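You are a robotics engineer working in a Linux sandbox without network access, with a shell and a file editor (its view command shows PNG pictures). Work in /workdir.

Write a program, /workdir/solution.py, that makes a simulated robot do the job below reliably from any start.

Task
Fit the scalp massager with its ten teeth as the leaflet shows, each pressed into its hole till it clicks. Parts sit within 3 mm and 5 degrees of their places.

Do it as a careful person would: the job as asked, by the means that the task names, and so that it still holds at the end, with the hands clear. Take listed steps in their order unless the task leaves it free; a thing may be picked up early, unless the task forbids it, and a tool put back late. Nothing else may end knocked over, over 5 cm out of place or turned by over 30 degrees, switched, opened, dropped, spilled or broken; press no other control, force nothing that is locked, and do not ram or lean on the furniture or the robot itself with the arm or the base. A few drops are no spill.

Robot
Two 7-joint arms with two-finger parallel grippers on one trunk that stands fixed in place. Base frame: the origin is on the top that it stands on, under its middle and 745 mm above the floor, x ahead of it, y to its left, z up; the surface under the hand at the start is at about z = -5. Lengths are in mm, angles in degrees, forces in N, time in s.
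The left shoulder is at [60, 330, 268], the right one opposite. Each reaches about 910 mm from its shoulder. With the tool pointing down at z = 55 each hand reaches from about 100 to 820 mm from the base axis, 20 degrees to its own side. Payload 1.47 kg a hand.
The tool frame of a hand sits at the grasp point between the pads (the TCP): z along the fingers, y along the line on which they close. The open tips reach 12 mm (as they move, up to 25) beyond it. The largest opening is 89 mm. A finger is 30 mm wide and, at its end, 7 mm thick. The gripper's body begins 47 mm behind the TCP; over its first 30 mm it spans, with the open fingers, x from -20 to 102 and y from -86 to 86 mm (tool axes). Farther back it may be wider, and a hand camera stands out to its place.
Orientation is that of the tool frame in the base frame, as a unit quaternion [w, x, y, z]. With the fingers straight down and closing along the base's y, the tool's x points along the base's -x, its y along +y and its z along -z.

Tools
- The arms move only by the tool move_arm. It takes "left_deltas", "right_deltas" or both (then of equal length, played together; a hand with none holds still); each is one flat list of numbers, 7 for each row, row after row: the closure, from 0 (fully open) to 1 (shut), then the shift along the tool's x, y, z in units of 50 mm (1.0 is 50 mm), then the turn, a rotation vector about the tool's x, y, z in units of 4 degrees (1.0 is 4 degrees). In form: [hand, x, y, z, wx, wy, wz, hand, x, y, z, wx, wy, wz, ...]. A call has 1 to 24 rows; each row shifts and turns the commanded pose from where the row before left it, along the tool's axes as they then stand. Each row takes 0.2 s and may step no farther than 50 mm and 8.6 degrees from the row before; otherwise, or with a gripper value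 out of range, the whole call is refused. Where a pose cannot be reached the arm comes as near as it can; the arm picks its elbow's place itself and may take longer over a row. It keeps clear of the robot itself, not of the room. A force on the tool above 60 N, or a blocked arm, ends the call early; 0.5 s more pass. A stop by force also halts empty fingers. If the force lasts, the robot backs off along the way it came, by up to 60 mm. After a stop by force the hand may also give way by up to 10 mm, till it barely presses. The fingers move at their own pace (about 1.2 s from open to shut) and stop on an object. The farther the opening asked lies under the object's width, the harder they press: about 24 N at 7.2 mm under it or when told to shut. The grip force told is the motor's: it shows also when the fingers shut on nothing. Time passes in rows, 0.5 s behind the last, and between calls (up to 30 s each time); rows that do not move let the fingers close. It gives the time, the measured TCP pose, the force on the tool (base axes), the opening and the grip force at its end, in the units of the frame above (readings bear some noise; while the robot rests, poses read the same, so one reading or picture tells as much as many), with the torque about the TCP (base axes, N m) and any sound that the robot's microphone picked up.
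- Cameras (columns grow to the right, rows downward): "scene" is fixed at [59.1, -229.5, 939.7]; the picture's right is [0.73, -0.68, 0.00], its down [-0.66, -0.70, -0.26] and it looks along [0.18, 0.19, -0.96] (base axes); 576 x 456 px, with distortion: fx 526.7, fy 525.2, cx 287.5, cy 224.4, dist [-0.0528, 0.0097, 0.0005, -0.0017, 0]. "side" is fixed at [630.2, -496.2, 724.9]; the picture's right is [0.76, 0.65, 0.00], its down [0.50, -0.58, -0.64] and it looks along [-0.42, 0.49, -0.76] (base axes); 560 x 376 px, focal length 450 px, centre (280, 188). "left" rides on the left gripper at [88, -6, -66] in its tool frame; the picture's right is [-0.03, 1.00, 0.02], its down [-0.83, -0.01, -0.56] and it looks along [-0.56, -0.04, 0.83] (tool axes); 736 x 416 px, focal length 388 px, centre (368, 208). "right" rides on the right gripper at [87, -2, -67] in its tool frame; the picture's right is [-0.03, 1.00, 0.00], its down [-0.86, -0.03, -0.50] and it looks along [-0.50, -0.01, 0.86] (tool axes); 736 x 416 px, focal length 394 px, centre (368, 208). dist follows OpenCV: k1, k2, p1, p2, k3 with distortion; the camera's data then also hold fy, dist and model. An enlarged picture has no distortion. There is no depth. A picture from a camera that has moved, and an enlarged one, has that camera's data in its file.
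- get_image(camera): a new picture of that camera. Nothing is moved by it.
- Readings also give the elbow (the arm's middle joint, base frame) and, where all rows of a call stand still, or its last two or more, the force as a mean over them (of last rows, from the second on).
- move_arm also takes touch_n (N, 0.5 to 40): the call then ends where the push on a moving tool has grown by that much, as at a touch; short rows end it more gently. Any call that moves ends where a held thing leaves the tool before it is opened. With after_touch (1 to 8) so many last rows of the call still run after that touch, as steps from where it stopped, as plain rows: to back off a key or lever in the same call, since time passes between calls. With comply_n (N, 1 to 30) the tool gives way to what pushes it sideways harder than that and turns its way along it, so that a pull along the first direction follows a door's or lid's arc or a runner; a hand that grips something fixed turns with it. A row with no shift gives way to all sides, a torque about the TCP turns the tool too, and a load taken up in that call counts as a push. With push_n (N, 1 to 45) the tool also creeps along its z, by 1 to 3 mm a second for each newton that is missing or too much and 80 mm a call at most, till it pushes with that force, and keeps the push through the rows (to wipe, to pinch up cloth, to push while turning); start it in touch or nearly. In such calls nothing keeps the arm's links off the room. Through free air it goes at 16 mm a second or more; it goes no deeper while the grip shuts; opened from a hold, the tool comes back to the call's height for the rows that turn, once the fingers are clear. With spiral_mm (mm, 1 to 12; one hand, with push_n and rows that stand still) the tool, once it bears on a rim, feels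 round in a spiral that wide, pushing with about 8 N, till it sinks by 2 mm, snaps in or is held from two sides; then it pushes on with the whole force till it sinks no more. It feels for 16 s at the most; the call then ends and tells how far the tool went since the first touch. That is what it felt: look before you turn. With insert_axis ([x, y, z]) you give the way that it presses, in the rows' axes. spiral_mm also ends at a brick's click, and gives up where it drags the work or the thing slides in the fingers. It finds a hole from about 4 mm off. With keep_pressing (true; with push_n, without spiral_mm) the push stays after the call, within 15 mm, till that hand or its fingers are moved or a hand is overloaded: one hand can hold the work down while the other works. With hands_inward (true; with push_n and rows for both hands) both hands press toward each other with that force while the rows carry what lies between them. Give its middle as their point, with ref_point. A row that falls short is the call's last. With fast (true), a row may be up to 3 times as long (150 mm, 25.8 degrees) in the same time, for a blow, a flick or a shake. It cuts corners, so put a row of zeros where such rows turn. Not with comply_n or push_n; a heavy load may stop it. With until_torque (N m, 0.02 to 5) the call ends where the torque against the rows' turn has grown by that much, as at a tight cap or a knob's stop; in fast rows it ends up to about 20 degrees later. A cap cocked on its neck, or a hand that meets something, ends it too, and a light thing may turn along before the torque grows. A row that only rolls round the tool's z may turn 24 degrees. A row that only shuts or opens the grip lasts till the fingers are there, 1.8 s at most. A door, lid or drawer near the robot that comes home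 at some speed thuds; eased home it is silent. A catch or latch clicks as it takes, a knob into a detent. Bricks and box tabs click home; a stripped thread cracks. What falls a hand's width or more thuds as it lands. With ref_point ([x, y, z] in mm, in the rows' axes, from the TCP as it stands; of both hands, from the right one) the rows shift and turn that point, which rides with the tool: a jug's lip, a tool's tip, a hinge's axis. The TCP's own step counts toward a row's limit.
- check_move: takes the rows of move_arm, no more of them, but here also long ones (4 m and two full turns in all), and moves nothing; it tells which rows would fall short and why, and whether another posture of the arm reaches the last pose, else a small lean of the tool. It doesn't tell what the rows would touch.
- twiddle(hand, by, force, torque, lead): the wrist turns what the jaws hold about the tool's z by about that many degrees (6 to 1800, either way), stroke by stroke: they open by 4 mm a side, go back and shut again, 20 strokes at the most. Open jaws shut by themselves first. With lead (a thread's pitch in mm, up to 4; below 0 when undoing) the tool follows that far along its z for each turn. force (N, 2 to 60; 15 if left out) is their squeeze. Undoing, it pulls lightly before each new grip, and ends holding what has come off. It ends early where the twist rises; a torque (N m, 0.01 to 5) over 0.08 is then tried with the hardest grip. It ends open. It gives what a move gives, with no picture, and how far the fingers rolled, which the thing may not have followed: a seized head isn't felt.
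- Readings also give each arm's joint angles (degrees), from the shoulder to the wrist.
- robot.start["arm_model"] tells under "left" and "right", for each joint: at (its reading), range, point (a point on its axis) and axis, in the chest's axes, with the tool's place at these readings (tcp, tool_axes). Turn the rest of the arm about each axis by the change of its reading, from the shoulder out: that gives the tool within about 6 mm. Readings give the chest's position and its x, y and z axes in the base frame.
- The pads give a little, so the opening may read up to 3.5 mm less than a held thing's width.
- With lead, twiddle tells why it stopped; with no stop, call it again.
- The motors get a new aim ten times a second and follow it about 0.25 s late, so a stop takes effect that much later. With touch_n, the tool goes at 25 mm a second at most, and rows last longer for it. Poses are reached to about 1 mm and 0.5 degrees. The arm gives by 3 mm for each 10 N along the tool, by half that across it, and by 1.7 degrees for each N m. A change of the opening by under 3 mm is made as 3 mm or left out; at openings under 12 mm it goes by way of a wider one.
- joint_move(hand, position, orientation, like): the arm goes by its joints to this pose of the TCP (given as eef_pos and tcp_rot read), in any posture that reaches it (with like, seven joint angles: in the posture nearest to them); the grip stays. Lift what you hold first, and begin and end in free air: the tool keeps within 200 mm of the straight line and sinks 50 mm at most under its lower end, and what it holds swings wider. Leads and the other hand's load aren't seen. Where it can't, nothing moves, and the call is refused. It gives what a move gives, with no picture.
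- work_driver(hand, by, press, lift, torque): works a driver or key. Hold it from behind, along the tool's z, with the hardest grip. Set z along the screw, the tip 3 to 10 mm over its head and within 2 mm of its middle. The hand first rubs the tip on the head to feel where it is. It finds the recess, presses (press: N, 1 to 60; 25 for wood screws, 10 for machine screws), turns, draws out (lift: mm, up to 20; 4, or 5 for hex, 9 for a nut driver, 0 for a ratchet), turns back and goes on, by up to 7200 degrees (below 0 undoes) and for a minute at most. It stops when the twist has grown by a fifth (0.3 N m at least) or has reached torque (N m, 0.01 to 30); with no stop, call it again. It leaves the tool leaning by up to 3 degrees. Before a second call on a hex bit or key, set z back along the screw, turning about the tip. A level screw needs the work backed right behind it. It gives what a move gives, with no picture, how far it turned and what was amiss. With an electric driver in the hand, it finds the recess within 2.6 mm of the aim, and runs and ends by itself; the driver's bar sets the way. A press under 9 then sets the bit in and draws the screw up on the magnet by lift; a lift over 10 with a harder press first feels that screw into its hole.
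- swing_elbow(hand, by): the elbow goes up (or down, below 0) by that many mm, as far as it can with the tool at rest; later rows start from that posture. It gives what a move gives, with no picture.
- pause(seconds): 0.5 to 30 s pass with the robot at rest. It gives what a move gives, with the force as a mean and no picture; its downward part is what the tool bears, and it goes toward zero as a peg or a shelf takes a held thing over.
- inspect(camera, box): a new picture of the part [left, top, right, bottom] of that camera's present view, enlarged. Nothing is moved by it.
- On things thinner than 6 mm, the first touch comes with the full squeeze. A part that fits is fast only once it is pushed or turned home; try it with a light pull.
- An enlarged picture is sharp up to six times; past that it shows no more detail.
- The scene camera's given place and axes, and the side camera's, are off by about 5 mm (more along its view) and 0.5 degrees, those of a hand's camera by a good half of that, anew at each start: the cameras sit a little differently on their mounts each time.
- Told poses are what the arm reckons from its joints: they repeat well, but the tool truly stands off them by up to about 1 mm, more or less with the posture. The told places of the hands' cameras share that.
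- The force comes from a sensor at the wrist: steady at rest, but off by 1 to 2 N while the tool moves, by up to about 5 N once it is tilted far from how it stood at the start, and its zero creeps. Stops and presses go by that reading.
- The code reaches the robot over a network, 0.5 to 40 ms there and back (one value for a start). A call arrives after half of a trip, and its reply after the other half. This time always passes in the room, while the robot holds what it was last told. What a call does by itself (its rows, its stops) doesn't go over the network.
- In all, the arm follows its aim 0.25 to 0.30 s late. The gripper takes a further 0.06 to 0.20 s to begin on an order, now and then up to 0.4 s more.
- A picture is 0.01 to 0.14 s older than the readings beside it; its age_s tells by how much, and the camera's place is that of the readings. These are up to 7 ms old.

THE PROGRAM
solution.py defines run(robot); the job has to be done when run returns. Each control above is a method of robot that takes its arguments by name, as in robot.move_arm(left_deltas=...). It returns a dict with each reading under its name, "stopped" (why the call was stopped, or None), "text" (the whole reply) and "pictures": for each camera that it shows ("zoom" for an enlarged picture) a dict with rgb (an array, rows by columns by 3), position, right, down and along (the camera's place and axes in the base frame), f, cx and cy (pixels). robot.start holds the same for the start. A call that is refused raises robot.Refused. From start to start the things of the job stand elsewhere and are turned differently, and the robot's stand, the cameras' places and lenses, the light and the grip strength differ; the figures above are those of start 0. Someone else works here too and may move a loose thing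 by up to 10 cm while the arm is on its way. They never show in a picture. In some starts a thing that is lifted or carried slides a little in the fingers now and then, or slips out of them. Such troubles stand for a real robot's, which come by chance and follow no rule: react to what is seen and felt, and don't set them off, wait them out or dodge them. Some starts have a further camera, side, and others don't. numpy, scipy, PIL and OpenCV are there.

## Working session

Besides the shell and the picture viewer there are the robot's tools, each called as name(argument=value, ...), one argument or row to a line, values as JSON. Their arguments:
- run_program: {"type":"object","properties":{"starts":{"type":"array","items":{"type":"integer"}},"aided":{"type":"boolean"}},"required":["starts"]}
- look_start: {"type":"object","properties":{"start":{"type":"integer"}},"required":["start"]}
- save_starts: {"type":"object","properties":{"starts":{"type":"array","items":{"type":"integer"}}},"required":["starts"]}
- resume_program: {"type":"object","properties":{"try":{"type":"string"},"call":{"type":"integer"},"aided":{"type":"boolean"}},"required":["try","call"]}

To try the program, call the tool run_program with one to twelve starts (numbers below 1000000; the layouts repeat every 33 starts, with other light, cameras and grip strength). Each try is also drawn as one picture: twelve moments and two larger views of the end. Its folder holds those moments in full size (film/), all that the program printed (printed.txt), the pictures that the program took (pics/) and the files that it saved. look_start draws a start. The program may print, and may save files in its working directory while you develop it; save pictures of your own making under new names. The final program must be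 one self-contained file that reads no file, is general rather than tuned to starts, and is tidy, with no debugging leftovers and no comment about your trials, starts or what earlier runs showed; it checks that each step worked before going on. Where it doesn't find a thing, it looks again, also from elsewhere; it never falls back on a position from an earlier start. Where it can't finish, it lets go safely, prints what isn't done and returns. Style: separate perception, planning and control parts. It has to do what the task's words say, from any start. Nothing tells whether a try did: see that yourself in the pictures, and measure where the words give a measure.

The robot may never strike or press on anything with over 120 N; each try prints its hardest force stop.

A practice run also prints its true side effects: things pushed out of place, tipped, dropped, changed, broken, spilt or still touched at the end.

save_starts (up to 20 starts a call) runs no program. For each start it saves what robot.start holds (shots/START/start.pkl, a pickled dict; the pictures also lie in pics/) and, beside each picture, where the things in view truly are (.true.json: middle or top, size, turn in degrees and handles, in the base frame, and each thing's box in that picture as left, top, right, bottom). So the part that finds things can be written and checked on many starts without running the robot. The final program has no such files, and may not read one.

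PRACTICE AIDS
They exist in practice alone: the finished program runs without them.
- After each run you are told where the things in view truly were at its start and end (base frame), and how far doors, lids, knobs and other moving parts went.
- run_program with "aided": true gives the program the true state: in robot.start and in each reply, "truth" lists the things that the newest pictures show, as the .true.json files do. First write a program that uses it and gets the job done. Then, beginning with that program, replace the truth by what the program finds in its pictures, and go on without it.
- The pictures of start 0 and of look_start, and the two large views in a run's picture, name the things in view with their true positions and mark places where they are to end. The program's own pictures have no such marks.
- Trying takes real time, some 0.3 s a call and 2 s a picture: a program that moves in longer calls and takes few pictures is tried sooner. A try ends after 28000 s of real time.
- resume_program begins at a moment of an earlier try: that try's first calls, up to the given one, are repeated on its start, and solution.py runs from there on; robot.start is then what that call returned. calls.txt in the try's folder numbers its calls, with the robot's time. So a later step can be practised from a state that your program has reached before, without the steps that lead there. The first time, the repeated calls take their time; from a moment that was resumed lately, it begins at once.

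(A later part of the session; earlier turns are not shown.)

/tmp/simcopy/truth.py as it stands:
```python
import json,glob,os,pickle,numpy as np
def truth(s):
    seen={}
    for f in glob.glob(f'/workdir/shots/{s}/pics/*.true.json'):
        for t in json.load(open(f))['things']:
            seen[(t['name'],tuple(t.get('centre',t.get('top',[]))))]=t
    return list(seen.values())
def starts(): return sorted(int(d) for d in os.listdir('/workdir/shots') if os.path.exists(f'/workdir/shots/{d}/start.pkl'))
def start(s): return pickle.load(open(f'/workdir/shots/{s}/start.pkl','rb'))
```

run_program(
  starts=[248,83,116,149,182,215],
)

```text
start 248: the program ran to its end; ended at 1001 s after 610 calls; force stops 0; side effects: none; picture: runs/040_start248/film.png
truly, at the start (base frame, mm): long wooden tooth middle [173.0, -108.0, 30.0], turned 43.0 degrees; medium wooden tooth middle [174.0, 322.0, 26.0], turned -21.0 degrees; short wooden tooth middle [270.0, 335.0, -1.0], turned 81.0 degrees; medium wooden tooth middle [188.0, 279.0, 26.0], turned 8.0 degrees; long wooden tooth middle [219.0, 312.0, 30.0], turned -138.0 degrees; long wooden tooth middle [234.0, 269.0, 30.0], turned -57.0 degrees; medium wooden tooth middle [143.0, -143.0, 26.0], turned -90.0 degrees; short wooden tooth middle [152.0, 340.0, -1.0], turned 170.0 degrees; medium wooden tooth middle [127.0, -100.0, 26.0], turned -118.0 degrees; long wooden tooth middle [265.0, 302.0, 30.0], turned 117.0 degrees; leaflet middle [410.0, -7.0, 135.0], turned -93.0 degrees; wooden massager back middle [172.0, 64.0, 6.0], turned -101.0 degrees; muslin middle [306.0, 570.0, 15.0], its own corners [[370.0, 499.0, -6.0], [372.0, 614.0, -5.0], [269.0, 632.0, -6.0], [244.0, 456.0, -6.0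]], 21% lying open; green rubber mat middle [172.0, 63.0, -4.0], turned -101.0 degrees; tooth rack middle [124.0, -119.0, 3.0], turned -100.0 degrees; tooth rack middle [215.0, 293.0, 3.0], turned -102.0 degrees
truly, at the end (base frame, mm): long wooden tooth middle [188.0, 65.0, 32.0], turned -107.0 degrees; medium wooden tooth middle [172.0, 98.0, 28.0], turned -125.0 degrees; short wooden tooth middle [198.0, 101.0, 24.0], turned -30.0 degrees; medium wooden tooth middle [181.0, 134.0, 28.0], turned -95.0 degrees; long wooden tooth middle [167.0, 80.0, 32.0], turned 116.0 degrees; long wooden tooth middle [186.0, 151.0, 32.0], turned 178.0 degrees; medium wooden tooth middle [193.0, 83.0, 28.0], turned 106.0 degrees; short wooden tooth middle [177.0, 116.0, 24.0], turned 120.0 degrees; medium wooden tooth middle [202.0, 118.0, 28.0], turned 92.0 degrees; long wooden tooth middle [207.0, 136.0, 32.0], turned 11.0 degrees; wooden massager back middle [175.0, 65.0, 6.0], turned -105.0 degrees; green rubber mat middle [172.0, 63.0, -4.0], turned -101.0 degrees; leaflet middle [410.0, -7.0, 135.0], turned -93.0 degrees; tooth rack middle [124.0, -119.0, 3.0], turned -100.0 degrees; tooth rack middle [254.0, 299.0, 3.0], turned -103.0 degrees
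All ten teeth have clicked home.

start 83: the program ran to its end; ended at 983 s after 596 calls; force stops 0; side effects: none; picture: runs/040_start83/film.png
truly, at the start (base frame, mm): long wooden tooth middle [173.0, -108.0, 30.0], turned 43.0 degrees; medium wooden tooth middle [174.0, 322.0, 26.0], turned -21.0 degrees; short wooden tooth middle [273.0, 341.0, -1.0], turned 58.0 degrees; medium wooden tooth middle [188.0, 279.0, 26.0], turned 8.0 degrees; long wooden tooth middle [219.0, 312.0, 30.0], turned -138.0 degrees; long wooden tooth middle [234.0, 269.0, 30.0], turned -57.0 degrees; medium wooden tooth middle [143.0, -143.0, 26.0], turned -90.0 degrees; short wooden tooth middle [150.0, 342.0, -1.0], turned 168.0 degrees; medium wooden tooth middle [127.0, -100.0, 26.0], turned -118.0 degrees; long wooden tooth middle [265.0, 302.0, 30.0], turned 117.0 degrees; leaflet middle [410.0, -7.0, 135.0], turned -93.0 degrees; small steel beaker middle [255.0, 734.0, 19.0], turned -123.0 degrees; muslin middle [306.0, 570.0, 15.0], its own corners [[370.0, 499.0, -6.0], [372.0, 614.0, -5.0], [269.0, 632.0, -6.0], [244.0, 456.0, -6.0]], 21% lying open; orange rice basket middle [130.0, 727.0, 13.0], turned -68.0 degrees; teal soaking cup middle [231.0, 845.0, 17.0], turned -45.0 degrees; yellow coarse sieve middle [94.0, 812.0, 7.0], turned -97.0 degrees
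truly, at the end (base frame, mm): long wooden tooth middle [185.0, 63.0, 32.0], turned -106.0 degrees; medium wooden tooth middle [168.0, 96.0, 28.0], turned -123.0 degrees; short wooden tooth middle [194.0, 99.0, 24.0], turned 120.0 degrees; medium wooden tooth middle [178.0, 132.0, 28.0], turned -84.0 degrees; long wooden tooth middle [164.0, 78.0, 32.0], turned 118.0 degrees; long wooden tooth middle [182.0, 150.0, 32.0], turned -178.0 degrees; medium wooden tooth middle [190.0, 81.0, 28.0], turned 105.0 degrees; short wooden tooth middle [173.0, 114.0, 24.0], turned 29.0 degrees; medium wooden tooth middle [199.0, 117.0, 28.0], turned 93.0 degrees; long wooden tooth middle [203.0, 135.0, 32.0], turned 14.0 degrees; wooden massager back middle [173.0, 63.0, 6.0], turned -104.0 degrees; green rubber mat middle [172.0, 63.0, -4.0], turned -101.0 degrees; leaflet middle [410.0, -7.0, 135.0], turned -93.0 degrees; tooth rack middle [124.0, -119.0, 3.0], turned -100.0 degrees; tooth rack middle [251.0, 300.0, 3.0], turned -103.0 degrees; muslin middle [306.0, 570.0, 15.0], its own corners [[370.0, 499.0, -6.0], [372.0, 614.0, -5.0], [269.0, 632.0, -6.0], [244.0, 456.0, -6.0]], 21% lying open
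At hole 3 of the near row: the fingers did not get the loose tooth.
All ten teeth have clicked home.

start 116: the program ran to its end; ended at 949 s after 580 calls; force stops 0; side effects: none; picture: runs/040_start116/film.png
truly, at the start (base frame, mm): long wooden tooth middle [173.0, -108.0, 30.0], turned 43.0 degrees; medium wooden tooth middle [174.0, 322.0, 26.0], turned -21.0 degrees; short wooden tooth middle [272.0, 333.0, -1.0], turned 68.0 degrees; medium wooden tooth middle [188.0, 279.0, 26.0], turned 8.0 degrees; long wooden tooth middle [219.0, 312.0, 30.0], turned -138.0 degrees; long wooden tooth middle [234.0, 269.0, 30.0], turned -57.0 degrees; medium wooden tooth middle [143.0, -143.0, 26.0], turned -90.0 degrees; short wooden tooth middle [153.0, 341.0, -1.0], turned 171.0 degrees; medium wooden tooth middle [127.0, -100.0, 26.0], turned -118.0 degrees; long wooden tooth middle [265.0, 302.0, 30.0], turned 117.0 degrees; leaflet middle [410.0, -7.0, 135.0], turned -93.0 degrees; tooth rack middle [215.0, 293.0, 3.0], turned -102.0 degrees; muslin middle [306.0, 570.0, 15.0], its own corners [[370.0, 499.0, -6.0], [372.0, 614.0, -5.0], [269.0, 632.0, -6.0], [244.0, 456.0, -6.0]], 21% lying open; wooden massager back middle [172.0, 64.0, 6.0], turned -101.0 degrees; green rubber mat middle [172.0, 63.0, -4.0], turned -101.0 degrees; tooth rack middle [124.0, -119.0, 3.0], turned -100.0 degrees
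truly, at the end (base frame, mm): long wooden tooth middle [191.0, 59.0, 32.0], turned -105.0 degrees; medium wooden tooth middle [174.0, 92.0, 28.0], turned -125.0 degrees; short wooden tooth middle [200.0, 95.0, 24.0], turned 2.0 degrees; medium wooden tooth middle [183.0, 128.0, 28.0], turned -81.0 degrees; long wooden tooth middle [170.0, 74.0, 32.0], turned 116.0 degrees; long wooden tooth middle [188.0, 146.0, 32.0], turned -178.0 degrees; medium wooden tooth middle [196.0, 77.0, 28.0], turned 121.0 degrees; short wooden tooth middle [179.0, 110.0, 24.0], turned 122.0 degrees; medium wooden tooth middle [205.0, 113.0, 28.0], turned 93.0 degrees; long wooden tooth middle [209.0, 131.0, 32.0], turned 15.0 degrees; wooden massager back middle [179.0, 59.0, 6.0], turned -104.0 degrees; green rubber mat middle [172.0, 63.0, -4.0], turned -101.0 degrees; leaflet middle [410.0, -7.0, 135.0], turned -93.0 degrees; tooth rack middle [124.0, -119.0, 3.0], turned -100.0 degrees; tooth rack middle [253.0, 302.0, 3.0], turned -104.0 degrees
All ten teeth have clicked home.

start 149: the program ran to its end; ended at 1117 s after 639 calls; force stops 0; side effects: none; picture: runs/040_start149/film.png
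truly, at the start (base frame, mm): long wooden tooth middle [173.0, -108.0, 30.0], turned 43.0 degrees; medium wooden tooth middle [174.0, 322.0, 26.0], turned -21.0 degrees; short wooden tooth middle [270.0, 330.0, -1.0], turned -121.0 degrees; medium wooden tooth middle [188.0, 279.0, 26.0], turned 8.0 degrees; long wooden tooth middle [219.0, 312.0, 30.0], turned -138.0 degrees; long wooden tooth middle [234.0, 269.0, 30.0], turned -57.0 degrees; medium wooden tooth middle [143.0, -143.0, 26.0], turned -90.0 degrees; short wooden tooth middle [151.0, 349.0, -1.0], turned 179.0 degrees; medium wooden tooth middle [127.0, -100.0, 26.0], turned -118.0 degrees; long wooden tooth middle [265.0, 302.0, 30.0], turned 117.0 degrees; leaflet middle [410.0, -7.0, 135.0], turned -93.0 degrees; tooth rack middle [215.0, 293.0, 3.0], turned -102.0 degrees; wooden massager back middle [172.0, 64.0, 6.0], turned -101.0 degrees; green rubber mat middle [172.0, 63.0, -4.0], turned -101.0 degrees; tooth rack middle [124.0, -119.0, 3.0], turned -100.0 degrees; muslin middle [306.0, 570.0, 15.0], its own corners [[370.0, 499.0, -6.0], [372.0, 614.0, -5.0], [269.0, 632.0, -6.0], [244.0, 456.0, -6.0]], 21% lying open
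truly, at the end (base frame, mm): long wooden tooth middle [190.0, 63.0, 32.0], turned -108.0 degrees; medium wooden tooth middle [174.0, 96.0, 28.0], turned -123.0 degrees; short wooden tooth middle [200.0, 99.0, 24.0], turned -60.0 degrees; medium wooden tooth middle [184.0, 132.0, 28.0], turned -64.0 degrees; long wooden tooth middle [169.0, 79.0, 32.0], turned 116.0 degrees; long wooden tooth middle [189.0, 150.0, 32.0], turned 177.0 degrees; medium wooden tooth middle [195.0, 81.0, 28.0], turned 119.0 degrees; short wooden tooth middle [179.0, 114.0, 24.0], turned 180.0 degrees; medium wooden tooth middle [205.0, 117.0, 28.0], turned 91.0 degrees; long wooden tooth middle [210.0, 134.0, 32.0], turned 2.0 degrees; wooden massager back middle [177.0, 63.0, 6.0], turned -106.0 degrees; green rubber mat middle [172.0, 63.0, -4.0], turned -101.0 degrees; leaflet middle [410.0, -7.0, 135.0], turned -93.0 degrees; tooth rack middle [124.0, -119.0, 3.0], turned -100.0 degrees; tooth rack middle [254.0, 300.0, 3.0], turned -103.0 degrees
At hole 1 of the far row: the tooth has swung in the fingers.
All ten teeth have clicked home.

start 182: the program ran to its end; ended at 1107 s after 635 calls; force stops 0; side effects: none; picture: runs/040_start182/film.png
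truly, at the start (base frame, mm): long wooden tooth middle [173.0, -108.0, 30.0], turned 43.0 degrees; medium wooden tooth middle [174.0, 322.0, 26.0], turned -21.0 degrees; short wooden tooth middle [267.0, 333.0, -1.0], turned -132.0 degrees; medium wooden tooth middle [188.0, 279.0, 26.0], turned 8.0 degrees; long wooden tooth middle [219.0, 312.0, 30.0], turned -138.0 degrees; long wooden tooth middle [234.0, 269.0, 30.0], turned -57.0 degrees; medium wooden tooth middle [143.0, -143.0, 26.0], turned -90.0 degrees; short wooden tooth middle [153.0, 342.0, -1.0], turned 166.0 degrees; medium wooden tooth middle [127.0, -100.0, 26.0], turned -118.0 degrees; long wooden tooth middle [265.0, 302.0, 30.0], turned 117.0 degrees; leaflet middle [410.0, -7.0, 135.0], turned -93.0 degrees; wooden massager back middle [172.0, 64.0, 6.0], turned -101.0 degrees; green rubber mat middle [172.0, 63.0, -4.0], turned -101.0 degrees; tooth rack middle [215.0, 293.0, 3.0], turned -102.0 degrees; tooth rack middle [124.0, -119.0, 3.0], turned -100.0 degrees; muslin middle [306.0, 570.0, 15.0], its own corners [[370.0, 499.0, -6.0], [372.0, 614.0, -5.0], [269.0, 632.0, -6.0], [244.0, 456.0, -6.0]], 21% lying open
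truly, at the end (base frame, mm): long wooden tooth middle [205.0, 136.0, 32.0], turned -122.0 degrees; medium wooden tooth middle [170.0, 98.0, 28.0], turned -111.0 degrees; short wooden tooth middle [196.0, 100.0, 24.0], turned -57.0 degrees; medium wooden tooth middle [179.0, 133.0, 28.0], turned -65.0 degrees; long wooden tooth middle [165.0, 80.0, 32.0], turned 119.0 degrees; long wooden tooth middle [186.0, 65.0, 32.0], turned -117.0 degrees; medium wooden tooth middle [191.0, 82.0, 28.0], turned 120.0 degrees; short wooden tooth middle [175.0, 116.0, 24.0], turned 88.0 degrees; medium wooden tooth middle [200.0, 118.0, 28.0], turned 91.0 degrees; long wooden tooth middle [184.0, 151.0, 32.0], turned -3.0 degrees; wooden massager back middle [173.0, 65.0, 6.0], turned -105.0 degrees; green rubber mat middle [172.0, 63.0, -4.0], turned -101.0 degrees; leaflet middle [410.0, -7.0, 135.0], turned -93.0 degrees; tooth rack middle [240.0, 263.0, 3.0], turned -103.0 degrees; tooth rack middle [124.0, -119.0, 3.0], turned -100.0 degrees
At hole 5 of the near row: the left arm was stopped on its way (stopped in row 11 (left hand): the held thing left the tool; the commanded p
At hole 5 of the near row: the tooth slipped out of the fingers.
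All ten teeth have clicked home.

start 215: the program ran to its end; ended at 950 s after 568 calls; force stops 0; side effects: none; picture: runs/040_start215/film.png
truly, at the start (base frame, mm): long wooden tooth middle [173.0, -108.0, 30.0], turned 43.0 degrees; medium wooden tooth middle [174.0, 322.0, 26.0], turned -21.0 degrees; short wooden tooth middle [273.0, 335.0, -1.0], turned 70.0 degrees; medium wooden tooth middle [188.0, 279.0, 26.0], turned 8.0 degrees; long wooden tooth middle [219.0, 312.0, 30.0], turned -138.0 degrees; long wooden tooth middle [234.0, 269.0, 30.0], turned -57.0 degrees; medium wooden tooth middle [143.0, -143.0, 26.0], turned -90.0 degrees; short wooden tooth middle [153.0, 348.0, -1.0], turned -178.0 degrees; medium wooden tooth middle [127.0, -100.0, 26.0], turned -118.0 degrees; long wooden tooth middle [265.0, 302.0, 30.0], turned 117.0 degrees; leaflet middle [410.0, -7.0, 135.0], turned -93.0 degrees; wooden massager back middle [172.0, 64.0, 6.0], turned -101.0 degrees; green rubber mat middle [172.0, 63.0, -4.0], turned -101.0 degrees; tooth rack middle [215.0, 293.0, 3.0], turned -102.0 degrees; tooth rack middle [124.0, -119.0, 3.0], turned -100.0 degrees; muslin middle [306.0, 570.0, 15.0], its own corners [[370.0, 499.0, -6.0], [372.0, 614.0, -5.0], [269.0, 632.0, -6.0], [244.0, 456.0, -6.0]], 21% lying open
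truly, at the end (base frame, mm): long wooden tooth middle [190.0, 60.0, 32.0], turned -107.0 degrees; medium wooden tooth middle [174.0, 93.0, 28.0], turned -124.0 degrees; short wooden tooth middle [200.0, 96.0, 24.0], turned 30.0 degrees; medium wooden tooth middle [183.0, 129.0, 28.0], turned -96.0 degrees; long wooden tooth middle [169.0, 76.0, 32.0], turned 117.0 degrees; long wooden tooth middle [188.0, 147.0, 32.0], turned -174.0 degrees; medium wooden tooth middle [195.0, 78.0, 28.0], turned 119.0 degrees; short wooden tooth middle [179.0, 111.0, 24.0], turned -134.0 degrees; medium wooden tooth middle [205.0, 114.0, 28.0], turned 92.0 degrees; long wooden tooth middle [209.0, 132.0, 32.0], turned 14.0 degrees; wooden massager back middle [178.0, 60.0, 6.0], turned -105.0 degrees; green rubber mat middle [172.0, 63.0, -4.0], turned -101.0 degrees; leaflet middle [410.0, -7.0, 135.0], turned -93.0 degrees; tooth rack middle [124.0, -119.0, 3.0], turned -100.0 degrees; tooth rack middle [254.0, 300.0, 3.0], turned -102.0 degrees
All ten teeth have clicked home.
```

```bash
cd /workdir/dev; sh sum.sh 040; cat sum.sh; cat simall.sh; ls; wc -l ../src/*
```

```text
116 arms 0 check 6 park 21 back 0 opts 46 snaps 10 setbacks 0 cpu 130.7 | #580 !! All ten teeth have clicked home. | 
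149 arms 0 check 10 park 25 back 0 opts 54 snaps 10 setbacks 2 cpu 178.2 | #639 !! All ten teeth have clicked home. | 
182 arms 0 check 3 park 26 back 0 opts 50 snaps 10 setbacks 2 cpu 165.1 | #635 !! All ten teeth have clicked home. | 
215 arms 0 check 0 park 21 back 0 opts 43 snaps 10 setbacks 0 cpu 121.5 | #568 !! All ten teeth have clicked home. | 
248 arms 0 check 4 park 21 back 0 opts 44 snaps 10 setbacks 0 cpu 127.4 | #610 !! All ten teeth have clicked home. | 
83 arms 0 check 0 park 19 back 0 opts 48 snaps 10 setbacks 1 cpu 152.7 | #596 !! All ten teeth have clicked home. | 
cd /workdir/runs; for d in $1_start*; do L=$d/log.txt; echo "${d#*start} arms $(grep -c '  arms' $L) check $(grep -c '  check' $L) park $(grep -c ' park' $L) back $(grep -c 'back out' $L) opts $(grep -c ' option' $L) snaps $(grep -c 'heard.*snap' $L) setbacks $(grep -c '!! At' $L) cpu $(tail -1 $L | cut -d' ' -f5) | $(grep '!!' $L | tail -1 | cut -c1-50) | $(grep heard $L | grep -v 'heard snap$' | cut -c1-40 | tr '\n' ';')"; done
cd ../dev; python t35.py ${1#0} | grep -v '\[\]$'
cd /workdir/dev; export OMP_NUM_THREADS=1 OPENBLAS_NUM_THREADS=1
out=$1; shift; rm -rf /tmp/simcopy; mkdir /tmp/simcopy; cp sol.py sim.py truth.py /tmp/simcopy; sed "s#sys.path.insert(0,'/workdir/dev')#pass#" off.py > /tmp/simcopy/off.py; cd /tmp/simcopy
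echo "$@" | xargs -n1 -P2 python sim.py > /workdir/dev/$out 2>&1
a.txt
a1.txt
a2.txt
a535.txt
a565.txt
b.txt
base.py
build.sh
cache
dev_rows.pkl
dropgt.py
drops.py
e1.py
ed.py
final.py
fing.npy
fing.py
heldcases.py
j.py
lf.py
lg.sh
m.png
m2.png
mkprobe.py
mont.py
moves.pkl
off.py
p1.py
p2.py
probe.py
probe2.py
probe3.pkl
probe3.py
rackcases.py
rl.py
s1.txt
s2.txt
show.py
shp.py
sim.py
simall.sh
sm.py
sol.py
src_v1
src_v2
src_v3
sum.sh
t1.py
t10.py
t11.py
t12.py
t13.py
t14.py
t15.py
t16.py
t17.py
t18.py
t19.py
t2.py
t20.py
t21.py
t22.py
t23.py
t24.py
t25.py
t26.py
t27.py
t28.py
t29.out
t29.py
t3.py
t30.py
t31.py
t32.py
t33.py
t34.py
t35.py
t36.py
t37.py
t38.py
t39.py
t4.py
t40.py
t5.py
t6.py
t60.py
t61.py
t62.py
t63.py
t64.py
t7.py
t8.py
t9.py
t_coarse.py
tail.py
truth.py
    30 ../src/00_head.py
   117 ../src/05_geometry.py
   209 ../src/10_models.py
   190 ../src/20_view.py
   162 ../src/30_find.py
   217 ../src/40_measure.py
   114 ../src/45_stray.py
   701 ../src/50_plan.py
   200 ../src/60_rig.py
   865 ../src/70_job.py
  2805 total
```

```bash
cd /workdir/dev; cat t35.py; cat final.py; cat tail.py; cat build.sh; ls ../runs | tail -8; ls ../runs/040_start83
```

```text
from rl import *
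import re
for d in sorted(glob.glob('/workdir/runs/0'+sys.argv[1]+'_start*/calls.pkl')):
    c=pickle.load(open(d,'rb')); c=c[0] if isinstance(c,tuple) else c
    st=c[0][2]
    if 'arm_model' not in st: continue
    T=[t for x in c[:45] for t in x[2].get('truth') or []]
    R=sorted({tuple(t['centre']) for t in T if t['name']=='tooth rack'},key=lambda p:-p[1]); M=[t for t in T if 'massager' in t['name']]
    if not M or len(R)<2: 
        print(d.split('/')[3],[(n,l) for n,x in enumerate(c) for l in x[2].get('text','').split('\n') if 'leant' in l or 'struck' in l][:3]); continue
    sc=Scene(work=Frame.flat(*M[0]['centre'],bearing(np.subtract(R[-1],R[0]))),plates=[Frame([60,330,0])])
    P=Planner({h:Arm(h,st['arm_model'][h],np.array(st['chest position'])) for h in HANDS},sc)
    idx=[n for n,x in enumerate(c) if 'right_joint angles' in x[2]]
    L=P.arms['right'].skeleton(np.array([c[n][2]['right_joint angles'] for n in idx]))
    p=sc.work.into(np.concatenate([elbow_housing(L),L[:,8:]],1)); X=p[...,0].max(1); oh=P.overhang('right',L)
    hit=[(n,round(X[i]),round(p[i,p[i,:,0].argmax(),1]),round(oh[i]),l[4:18]+l[-6:]) for i,n in enumerate(idx) for l in c[n][2].get('text','').split('\n') if 'leant' in l or 'struck' in l]
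    if hit or X.max()>545: print(d.split('/')[3],'shoulder',round(sc.work.into(P.arms['right'].shoulder)[0]),'maxX',round(X.max()),'oh',round(oh.max()),hit[:3])
import glob,re,ast,collections
src=''.join(open(f).read().rstrip('\n')+'\n\n\n' for f in sorted(glob.glob('/workdir/src/[0-9]*.py')))
src='\n'.join(l.rstrip() for l in src.split('\n') if 'note(' not in l).rstrip('\n')+'\n'
tree=ast.parse(src); open('/workdir/solution.py','w').write(src)
words=collections.Counter(re.findall(r'[A-Za-z_]\w*',re.sub(r'(?s)""".*?"""|#[^\n]*','',src)))
names=set()
for n in ast.walk(tree):
    if isinstance(n,(ast.FunctionDef,ast.ClassDef)): names.add(n.name)
    elif isinstance(n,ast.Name) and isinstance(n.ctx,ast.Store): names.add(n.id)
    elif isinstance(n,ast.alias): names.add(n.asname or n.name)
print('unused:',[n for n in names if words[n]<2])
for f in ast.walk(tree):
    if isinstance(f,ast.FunctionDef):
        st={n.id for n in ast.walk(f) if isinstance(n,ast.Name) and isinstance(n.ctx,ast.Store)}|{a.arg for a in f.args.args}
        ld={n.id for n in ast.walk(f) if isinstance(n,ast.Name) and isinstance(n.ctx,ast.Load)}
        u=[x for x in st-ld if not x.startswith('_') and x!='self']
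        if u: print('unused local',f.name,u)
import builtins
args={a.arg for a in ast.walk(tree) if isinstance(a,ast.arg)}|{h.name for h in ast.walk(tree) if isinstance(h,ast.ExceptHandler)}
print('undefined:',{n.id for n in ast.walk(tree) if isinstance(n,ast.Name)}-names-args-set(dir(builtins)))
L=src.split('\n'); print(len(L),'lines; long:',[(i+1,len(l)) for i,l in enumerate(L) if len(l)>115])
print([l for l in L if re.search(r'DEV|dump\(|TODO|start \d|trial|open\(',l)])


# DEV
import time as _time, pickle as _pickle, traceback as _tb
_LOG = open("log.txt", "w") if __name__ != "sol" else None
_N = [0]
def _fmt(v):
    if isinstance(v, np.ndarray) and v.ndim == 0: v = float(v)
    if isinstance(v, (np.ndarray, list, tuple)): return "[" + " ".join(_fmt(x) for x in v) + "]"
    if isinstance(v, (float, np.floating)): return "%.1f" % v if abs(v) > 1.2 else "%.3g" % round(v, 3)
    return str(v)
def note(*a):
    print("#%d" % _N[0], *[_fmt(x) for x in a], file=_LOG, flush=True)
_print = print
def print(*a, **k):
    if "file" not in k and _LOG: _print("#%d !!" % _N[0], *a, file=_LOG, flush=True)
    if "file" in k: _print(*a, **k)
    elif len(_SAID) < 4 and a not in _SAID: _SAID.append(a); _print(str(a[0])[:140])
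_SAID = []
class _Spy:
    def __init__(s, r): s._r = r; s.start = r.start; s.Refused = r.Refused; s.calls = [("start", {}, {k: v for k, v in r.start.items() if k != "pictures"})]
    def __getattr__(s, n):
        def f(**k):
            if _N[0] > 2200 or _time.time() - _T0 > 3000: raise SystemExit("DEV limit")
            r = getattr(s._r, n)(**k); _N[0] += 1
            s.calls.append((n, k, {a: b for a, b in r.items() if a != "pictures"}))
            if n == "check_move" and "short" in r["text"]: note("  check", r["text"][:150])
            if r.get("heard"): note("  heard", r["heard"])
            if r.get("stopped") and "as much as was asked" not in r["stopped"]: note("  stopped", r["stopped"])
            return r
        return f
_view = Rig.view
_VIEWS = {}
def _spyview(self, camera, picture, whole):
    v = _view(self, camera, picture, whole)
    if _LOG:
        _VIEWS[_N[0], camera] = _pickle.dumps(dict(pic={k: x for k, x in picture.items() if k != "rgb"}, origin=v.camera.origin, white=v.white, tool=v.tool and (v.tool.origin, v.tool.axes), opening=camera in HANDS and self.opening(camera)))
        cv2.imwrite("v%03d_%s.png" % (_N[0], camera), picture["rgb"][..., ::-1])
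    return v
Rig.view = _spyview
_T0 = _time.time()
def dump(scene):
    F = lambda f: f and (f.origin, f.axes, f.scale)
    _pickle.dump(dict(table=scene.table, scale=scene.scale, work=F(scene.work), leaflet=F(scene.leaflet), mat=scene.mat and (F(scene.mat[0]), scene.mat[1]), holders=[(F(h.frame), h.filled) for h in scene.holders()], loose=[(t.kind, F(t.frame)) for t in scene.loose]), open("scene%d.pkl" % _N[0], "wb"))
    return ""
_DROPS = DROPS_HERE
if _DROPS == -2:
    _rng = np.random.default_rng(int(_time.time() * 1000) % 2**31); _did = set()
    def _move(thing, key, p):
        if key in _did: return
        _did.add(key)
        if _rng.random() > p: return
        d = _rng.choice([8, 20, 40, 70, 100]) * heading(_rng.uniform(0, 360)); o = thing.frame.origin
        thing.frame = Frame(o + d, rotation(_rng.normal(0, 8) * UP)).carry(Frame(-o)).carry(thing.frame); note("MOVE", type(thing).__name__, d)
    _take, _stand, _press = Job.take, Job.stand_in, Job.press
    def _take2(self, kind, hole):
        for i, t in enumerate(self.scene.loose): _move(t, ("l", i, hole), 0.5)
        for i, t in enumerate(self.scene.racks): _move(t, ("r", i, hole), 0.3 * (kind != "short"))
        return _take(self, kind, hole)
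    def _stand2(self, holder, hole): _move(holder, ("s", hole), 0.3); return _stand(self, holder, hole)
    def _press2(self, hole): _move(self.scene.massager, ("p", hole), 0.2); return _press(self, hole)
    Job.take, Job.stand_in, Job.press = _take2, _stand2, _press2
if _DROPS == -1:
    def _work(self):
        self.survey(); rng = np.random.default_rng(int(_time.time() * 1000) % 2**31); sc, rig = self.scene, self.rig
        todo = [(k, h) for k, hs in LEAFLET_STEPS for h in hs]; n = int(rng.integers(2, 6))
        for k, h in todo[:n]: self.fit(k, h)
        for k, h in todo[n:]:
            try:
                self.take(k, h); hand = self.load.pick.hand; here = self.carried()[0].middle
                u = rng.choice([0, 1, 1, rng.random()]); p = here * (1 - u) + sc.massager.mouth(h) * u + rng.normal(0, 9, 3)
                p[2] = sc.table + (rng.uniform(78, 100) if u else rng.uniform(26, 70))
                yaws = self.planner.YAWS
                if not self.reach(self.planner.options(hand, rig.joints(hand), upright_poses(self.load.held, p, yaws), 0 * yaws)): note("no way")
                p = self.carried()[0].middle; rig.set_opening(hand, 16); self.load = None; note("DROP", k, p); self.rise(hand, 30)
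                self.overview(p); views = []
                for _ in range(3):
                    hand = self.aim(np.r_[p[:2], sc.table + 25], 230, 28, unlike=views); rig.set_opening(hand, 89); views.append(rig.picture(hand))
                note("stray", k, p, dump(sc))
            except Setback as e: note("skip", e); self.load = None
    Job.work = _work
if _DROPS > 0:
    _init, _play, _J, _left = Job.__init__, Rig.play, [], [_DROPS]
    def _init2(self, robot): _init(self, robot); _J.append(self); _J.append(np.random.default_rng(int(_time.time() * 1000) % 2**31))
    def _play2(self, hand, rows, **o):
        job, rng = _J
        if job.held(hand) and _left[0] and self.closure[hand] > 0.99 and self.opening(hand) > 5 and len(job.clicked) >= (_DROPS - _left[0]) * 10 / _DROPS and rng.random() < (0.45 if len(rows) > 8 and not o else 0.2):
            k = int(rng.integers(0, len(rows))); _left[0] -= 1
            stop = _play(self, hand, rows[:k + 1], **o)
            note("DROP", job.carried()[0].kind, job.carried()[0].middle)
            self.set_opening(hand, self.opening(hand) + 5); self.set_opening(hand, 0)
            return "the held thing left the tool"
        return _play(self, hand, rows, **o)
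    Job.__init__, Rig.play = _init2, _play2
_run = run
def run(robot):
    spy = _Spy(robot); t = _time.time()
    try: _run(spy)
    except (Exception, SystemExit) as e: note(_tb.format_exc()); _print('CRASH', repr(e)[:200])
    finally:
        note("real", _time.time() - t, "cpu", _time.process_time())
        _pickle.dump((spy.calls, _VIEWS), open("calls.pkl", "wb"))
cd /workdir; cat src/[0-9]*.py dev/tail.py | sed "s/DROPS_HERE/${1:-0}/" > dev/sol.py; cp dev/sol.py solution.py
038_start248
039_start0
040_start116
040_start149
040_start182
040_start215
040_start248
040_start83
calls.pkl
calls.txt
film
film.png
log.txt
pics
printed.txt
solution.py
v000_left.png
v000_right.png
v000_scene.png
v000_side.png
v003_right.png
v006_right.png
v009_right.png
v010_scene.png
v011_side.png
v017_left.png
v018_left.png
v027_left.png
v028_left.png
v031_left.png
v038_left.png
v039_left.png
v040_left.png
v045_left.png
v067_left.png
v078_right.png
v089_right.png
v090_right.png
v092_right.png
v093_right.png
v099_right.png
v100_right.png
v106_right.png
v107_right.png
v113_right.png
v114_right.png
v122_right.png
v134_left.png
v141_left.png
v145_left.png
v154_left.png
v157_left.png
v166_left.png
v172_left.png
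v181_left.png
v182_left.png
v188_left.png
v197_left.png
v201_left.png
v202_left.png
v207_left.png
v224_left.png
v242_left.png
v254_left.png
v255_left.png
v257_left.png
v258_left.png
v271_right.png
v288_left.png
v296_left.png
v297_left.png
v299_left.png
v300_left.png
v311_right.png
v327_left.png
v335_left.png
v336_left.png
v338_left.png
v339_left.png
v350_right.png
v362_left.png
v370_left.png
v371_left.png
v373_left.png
v374_left.png
v387_right.png
v411_left.png
v418_left.png
v419_left.png
v421_left.png
v422_left.png
v434_right.png
v450_left.png
v457_left.png
v458_left.png
v460_left.png
v461_left.png
v472_right.png
v488_left.png
v496_left.png
v497_left.png
v499_left.png
v500_left.png
v508_left.png
v519_left.png
v527_left.png
v528_left.png
v530_left.png
v531_left.png
v543_right.png
v565_left.png
v572_left.png
v573_left.png
v575_left.png
v576_left.png
v588_right.png
```

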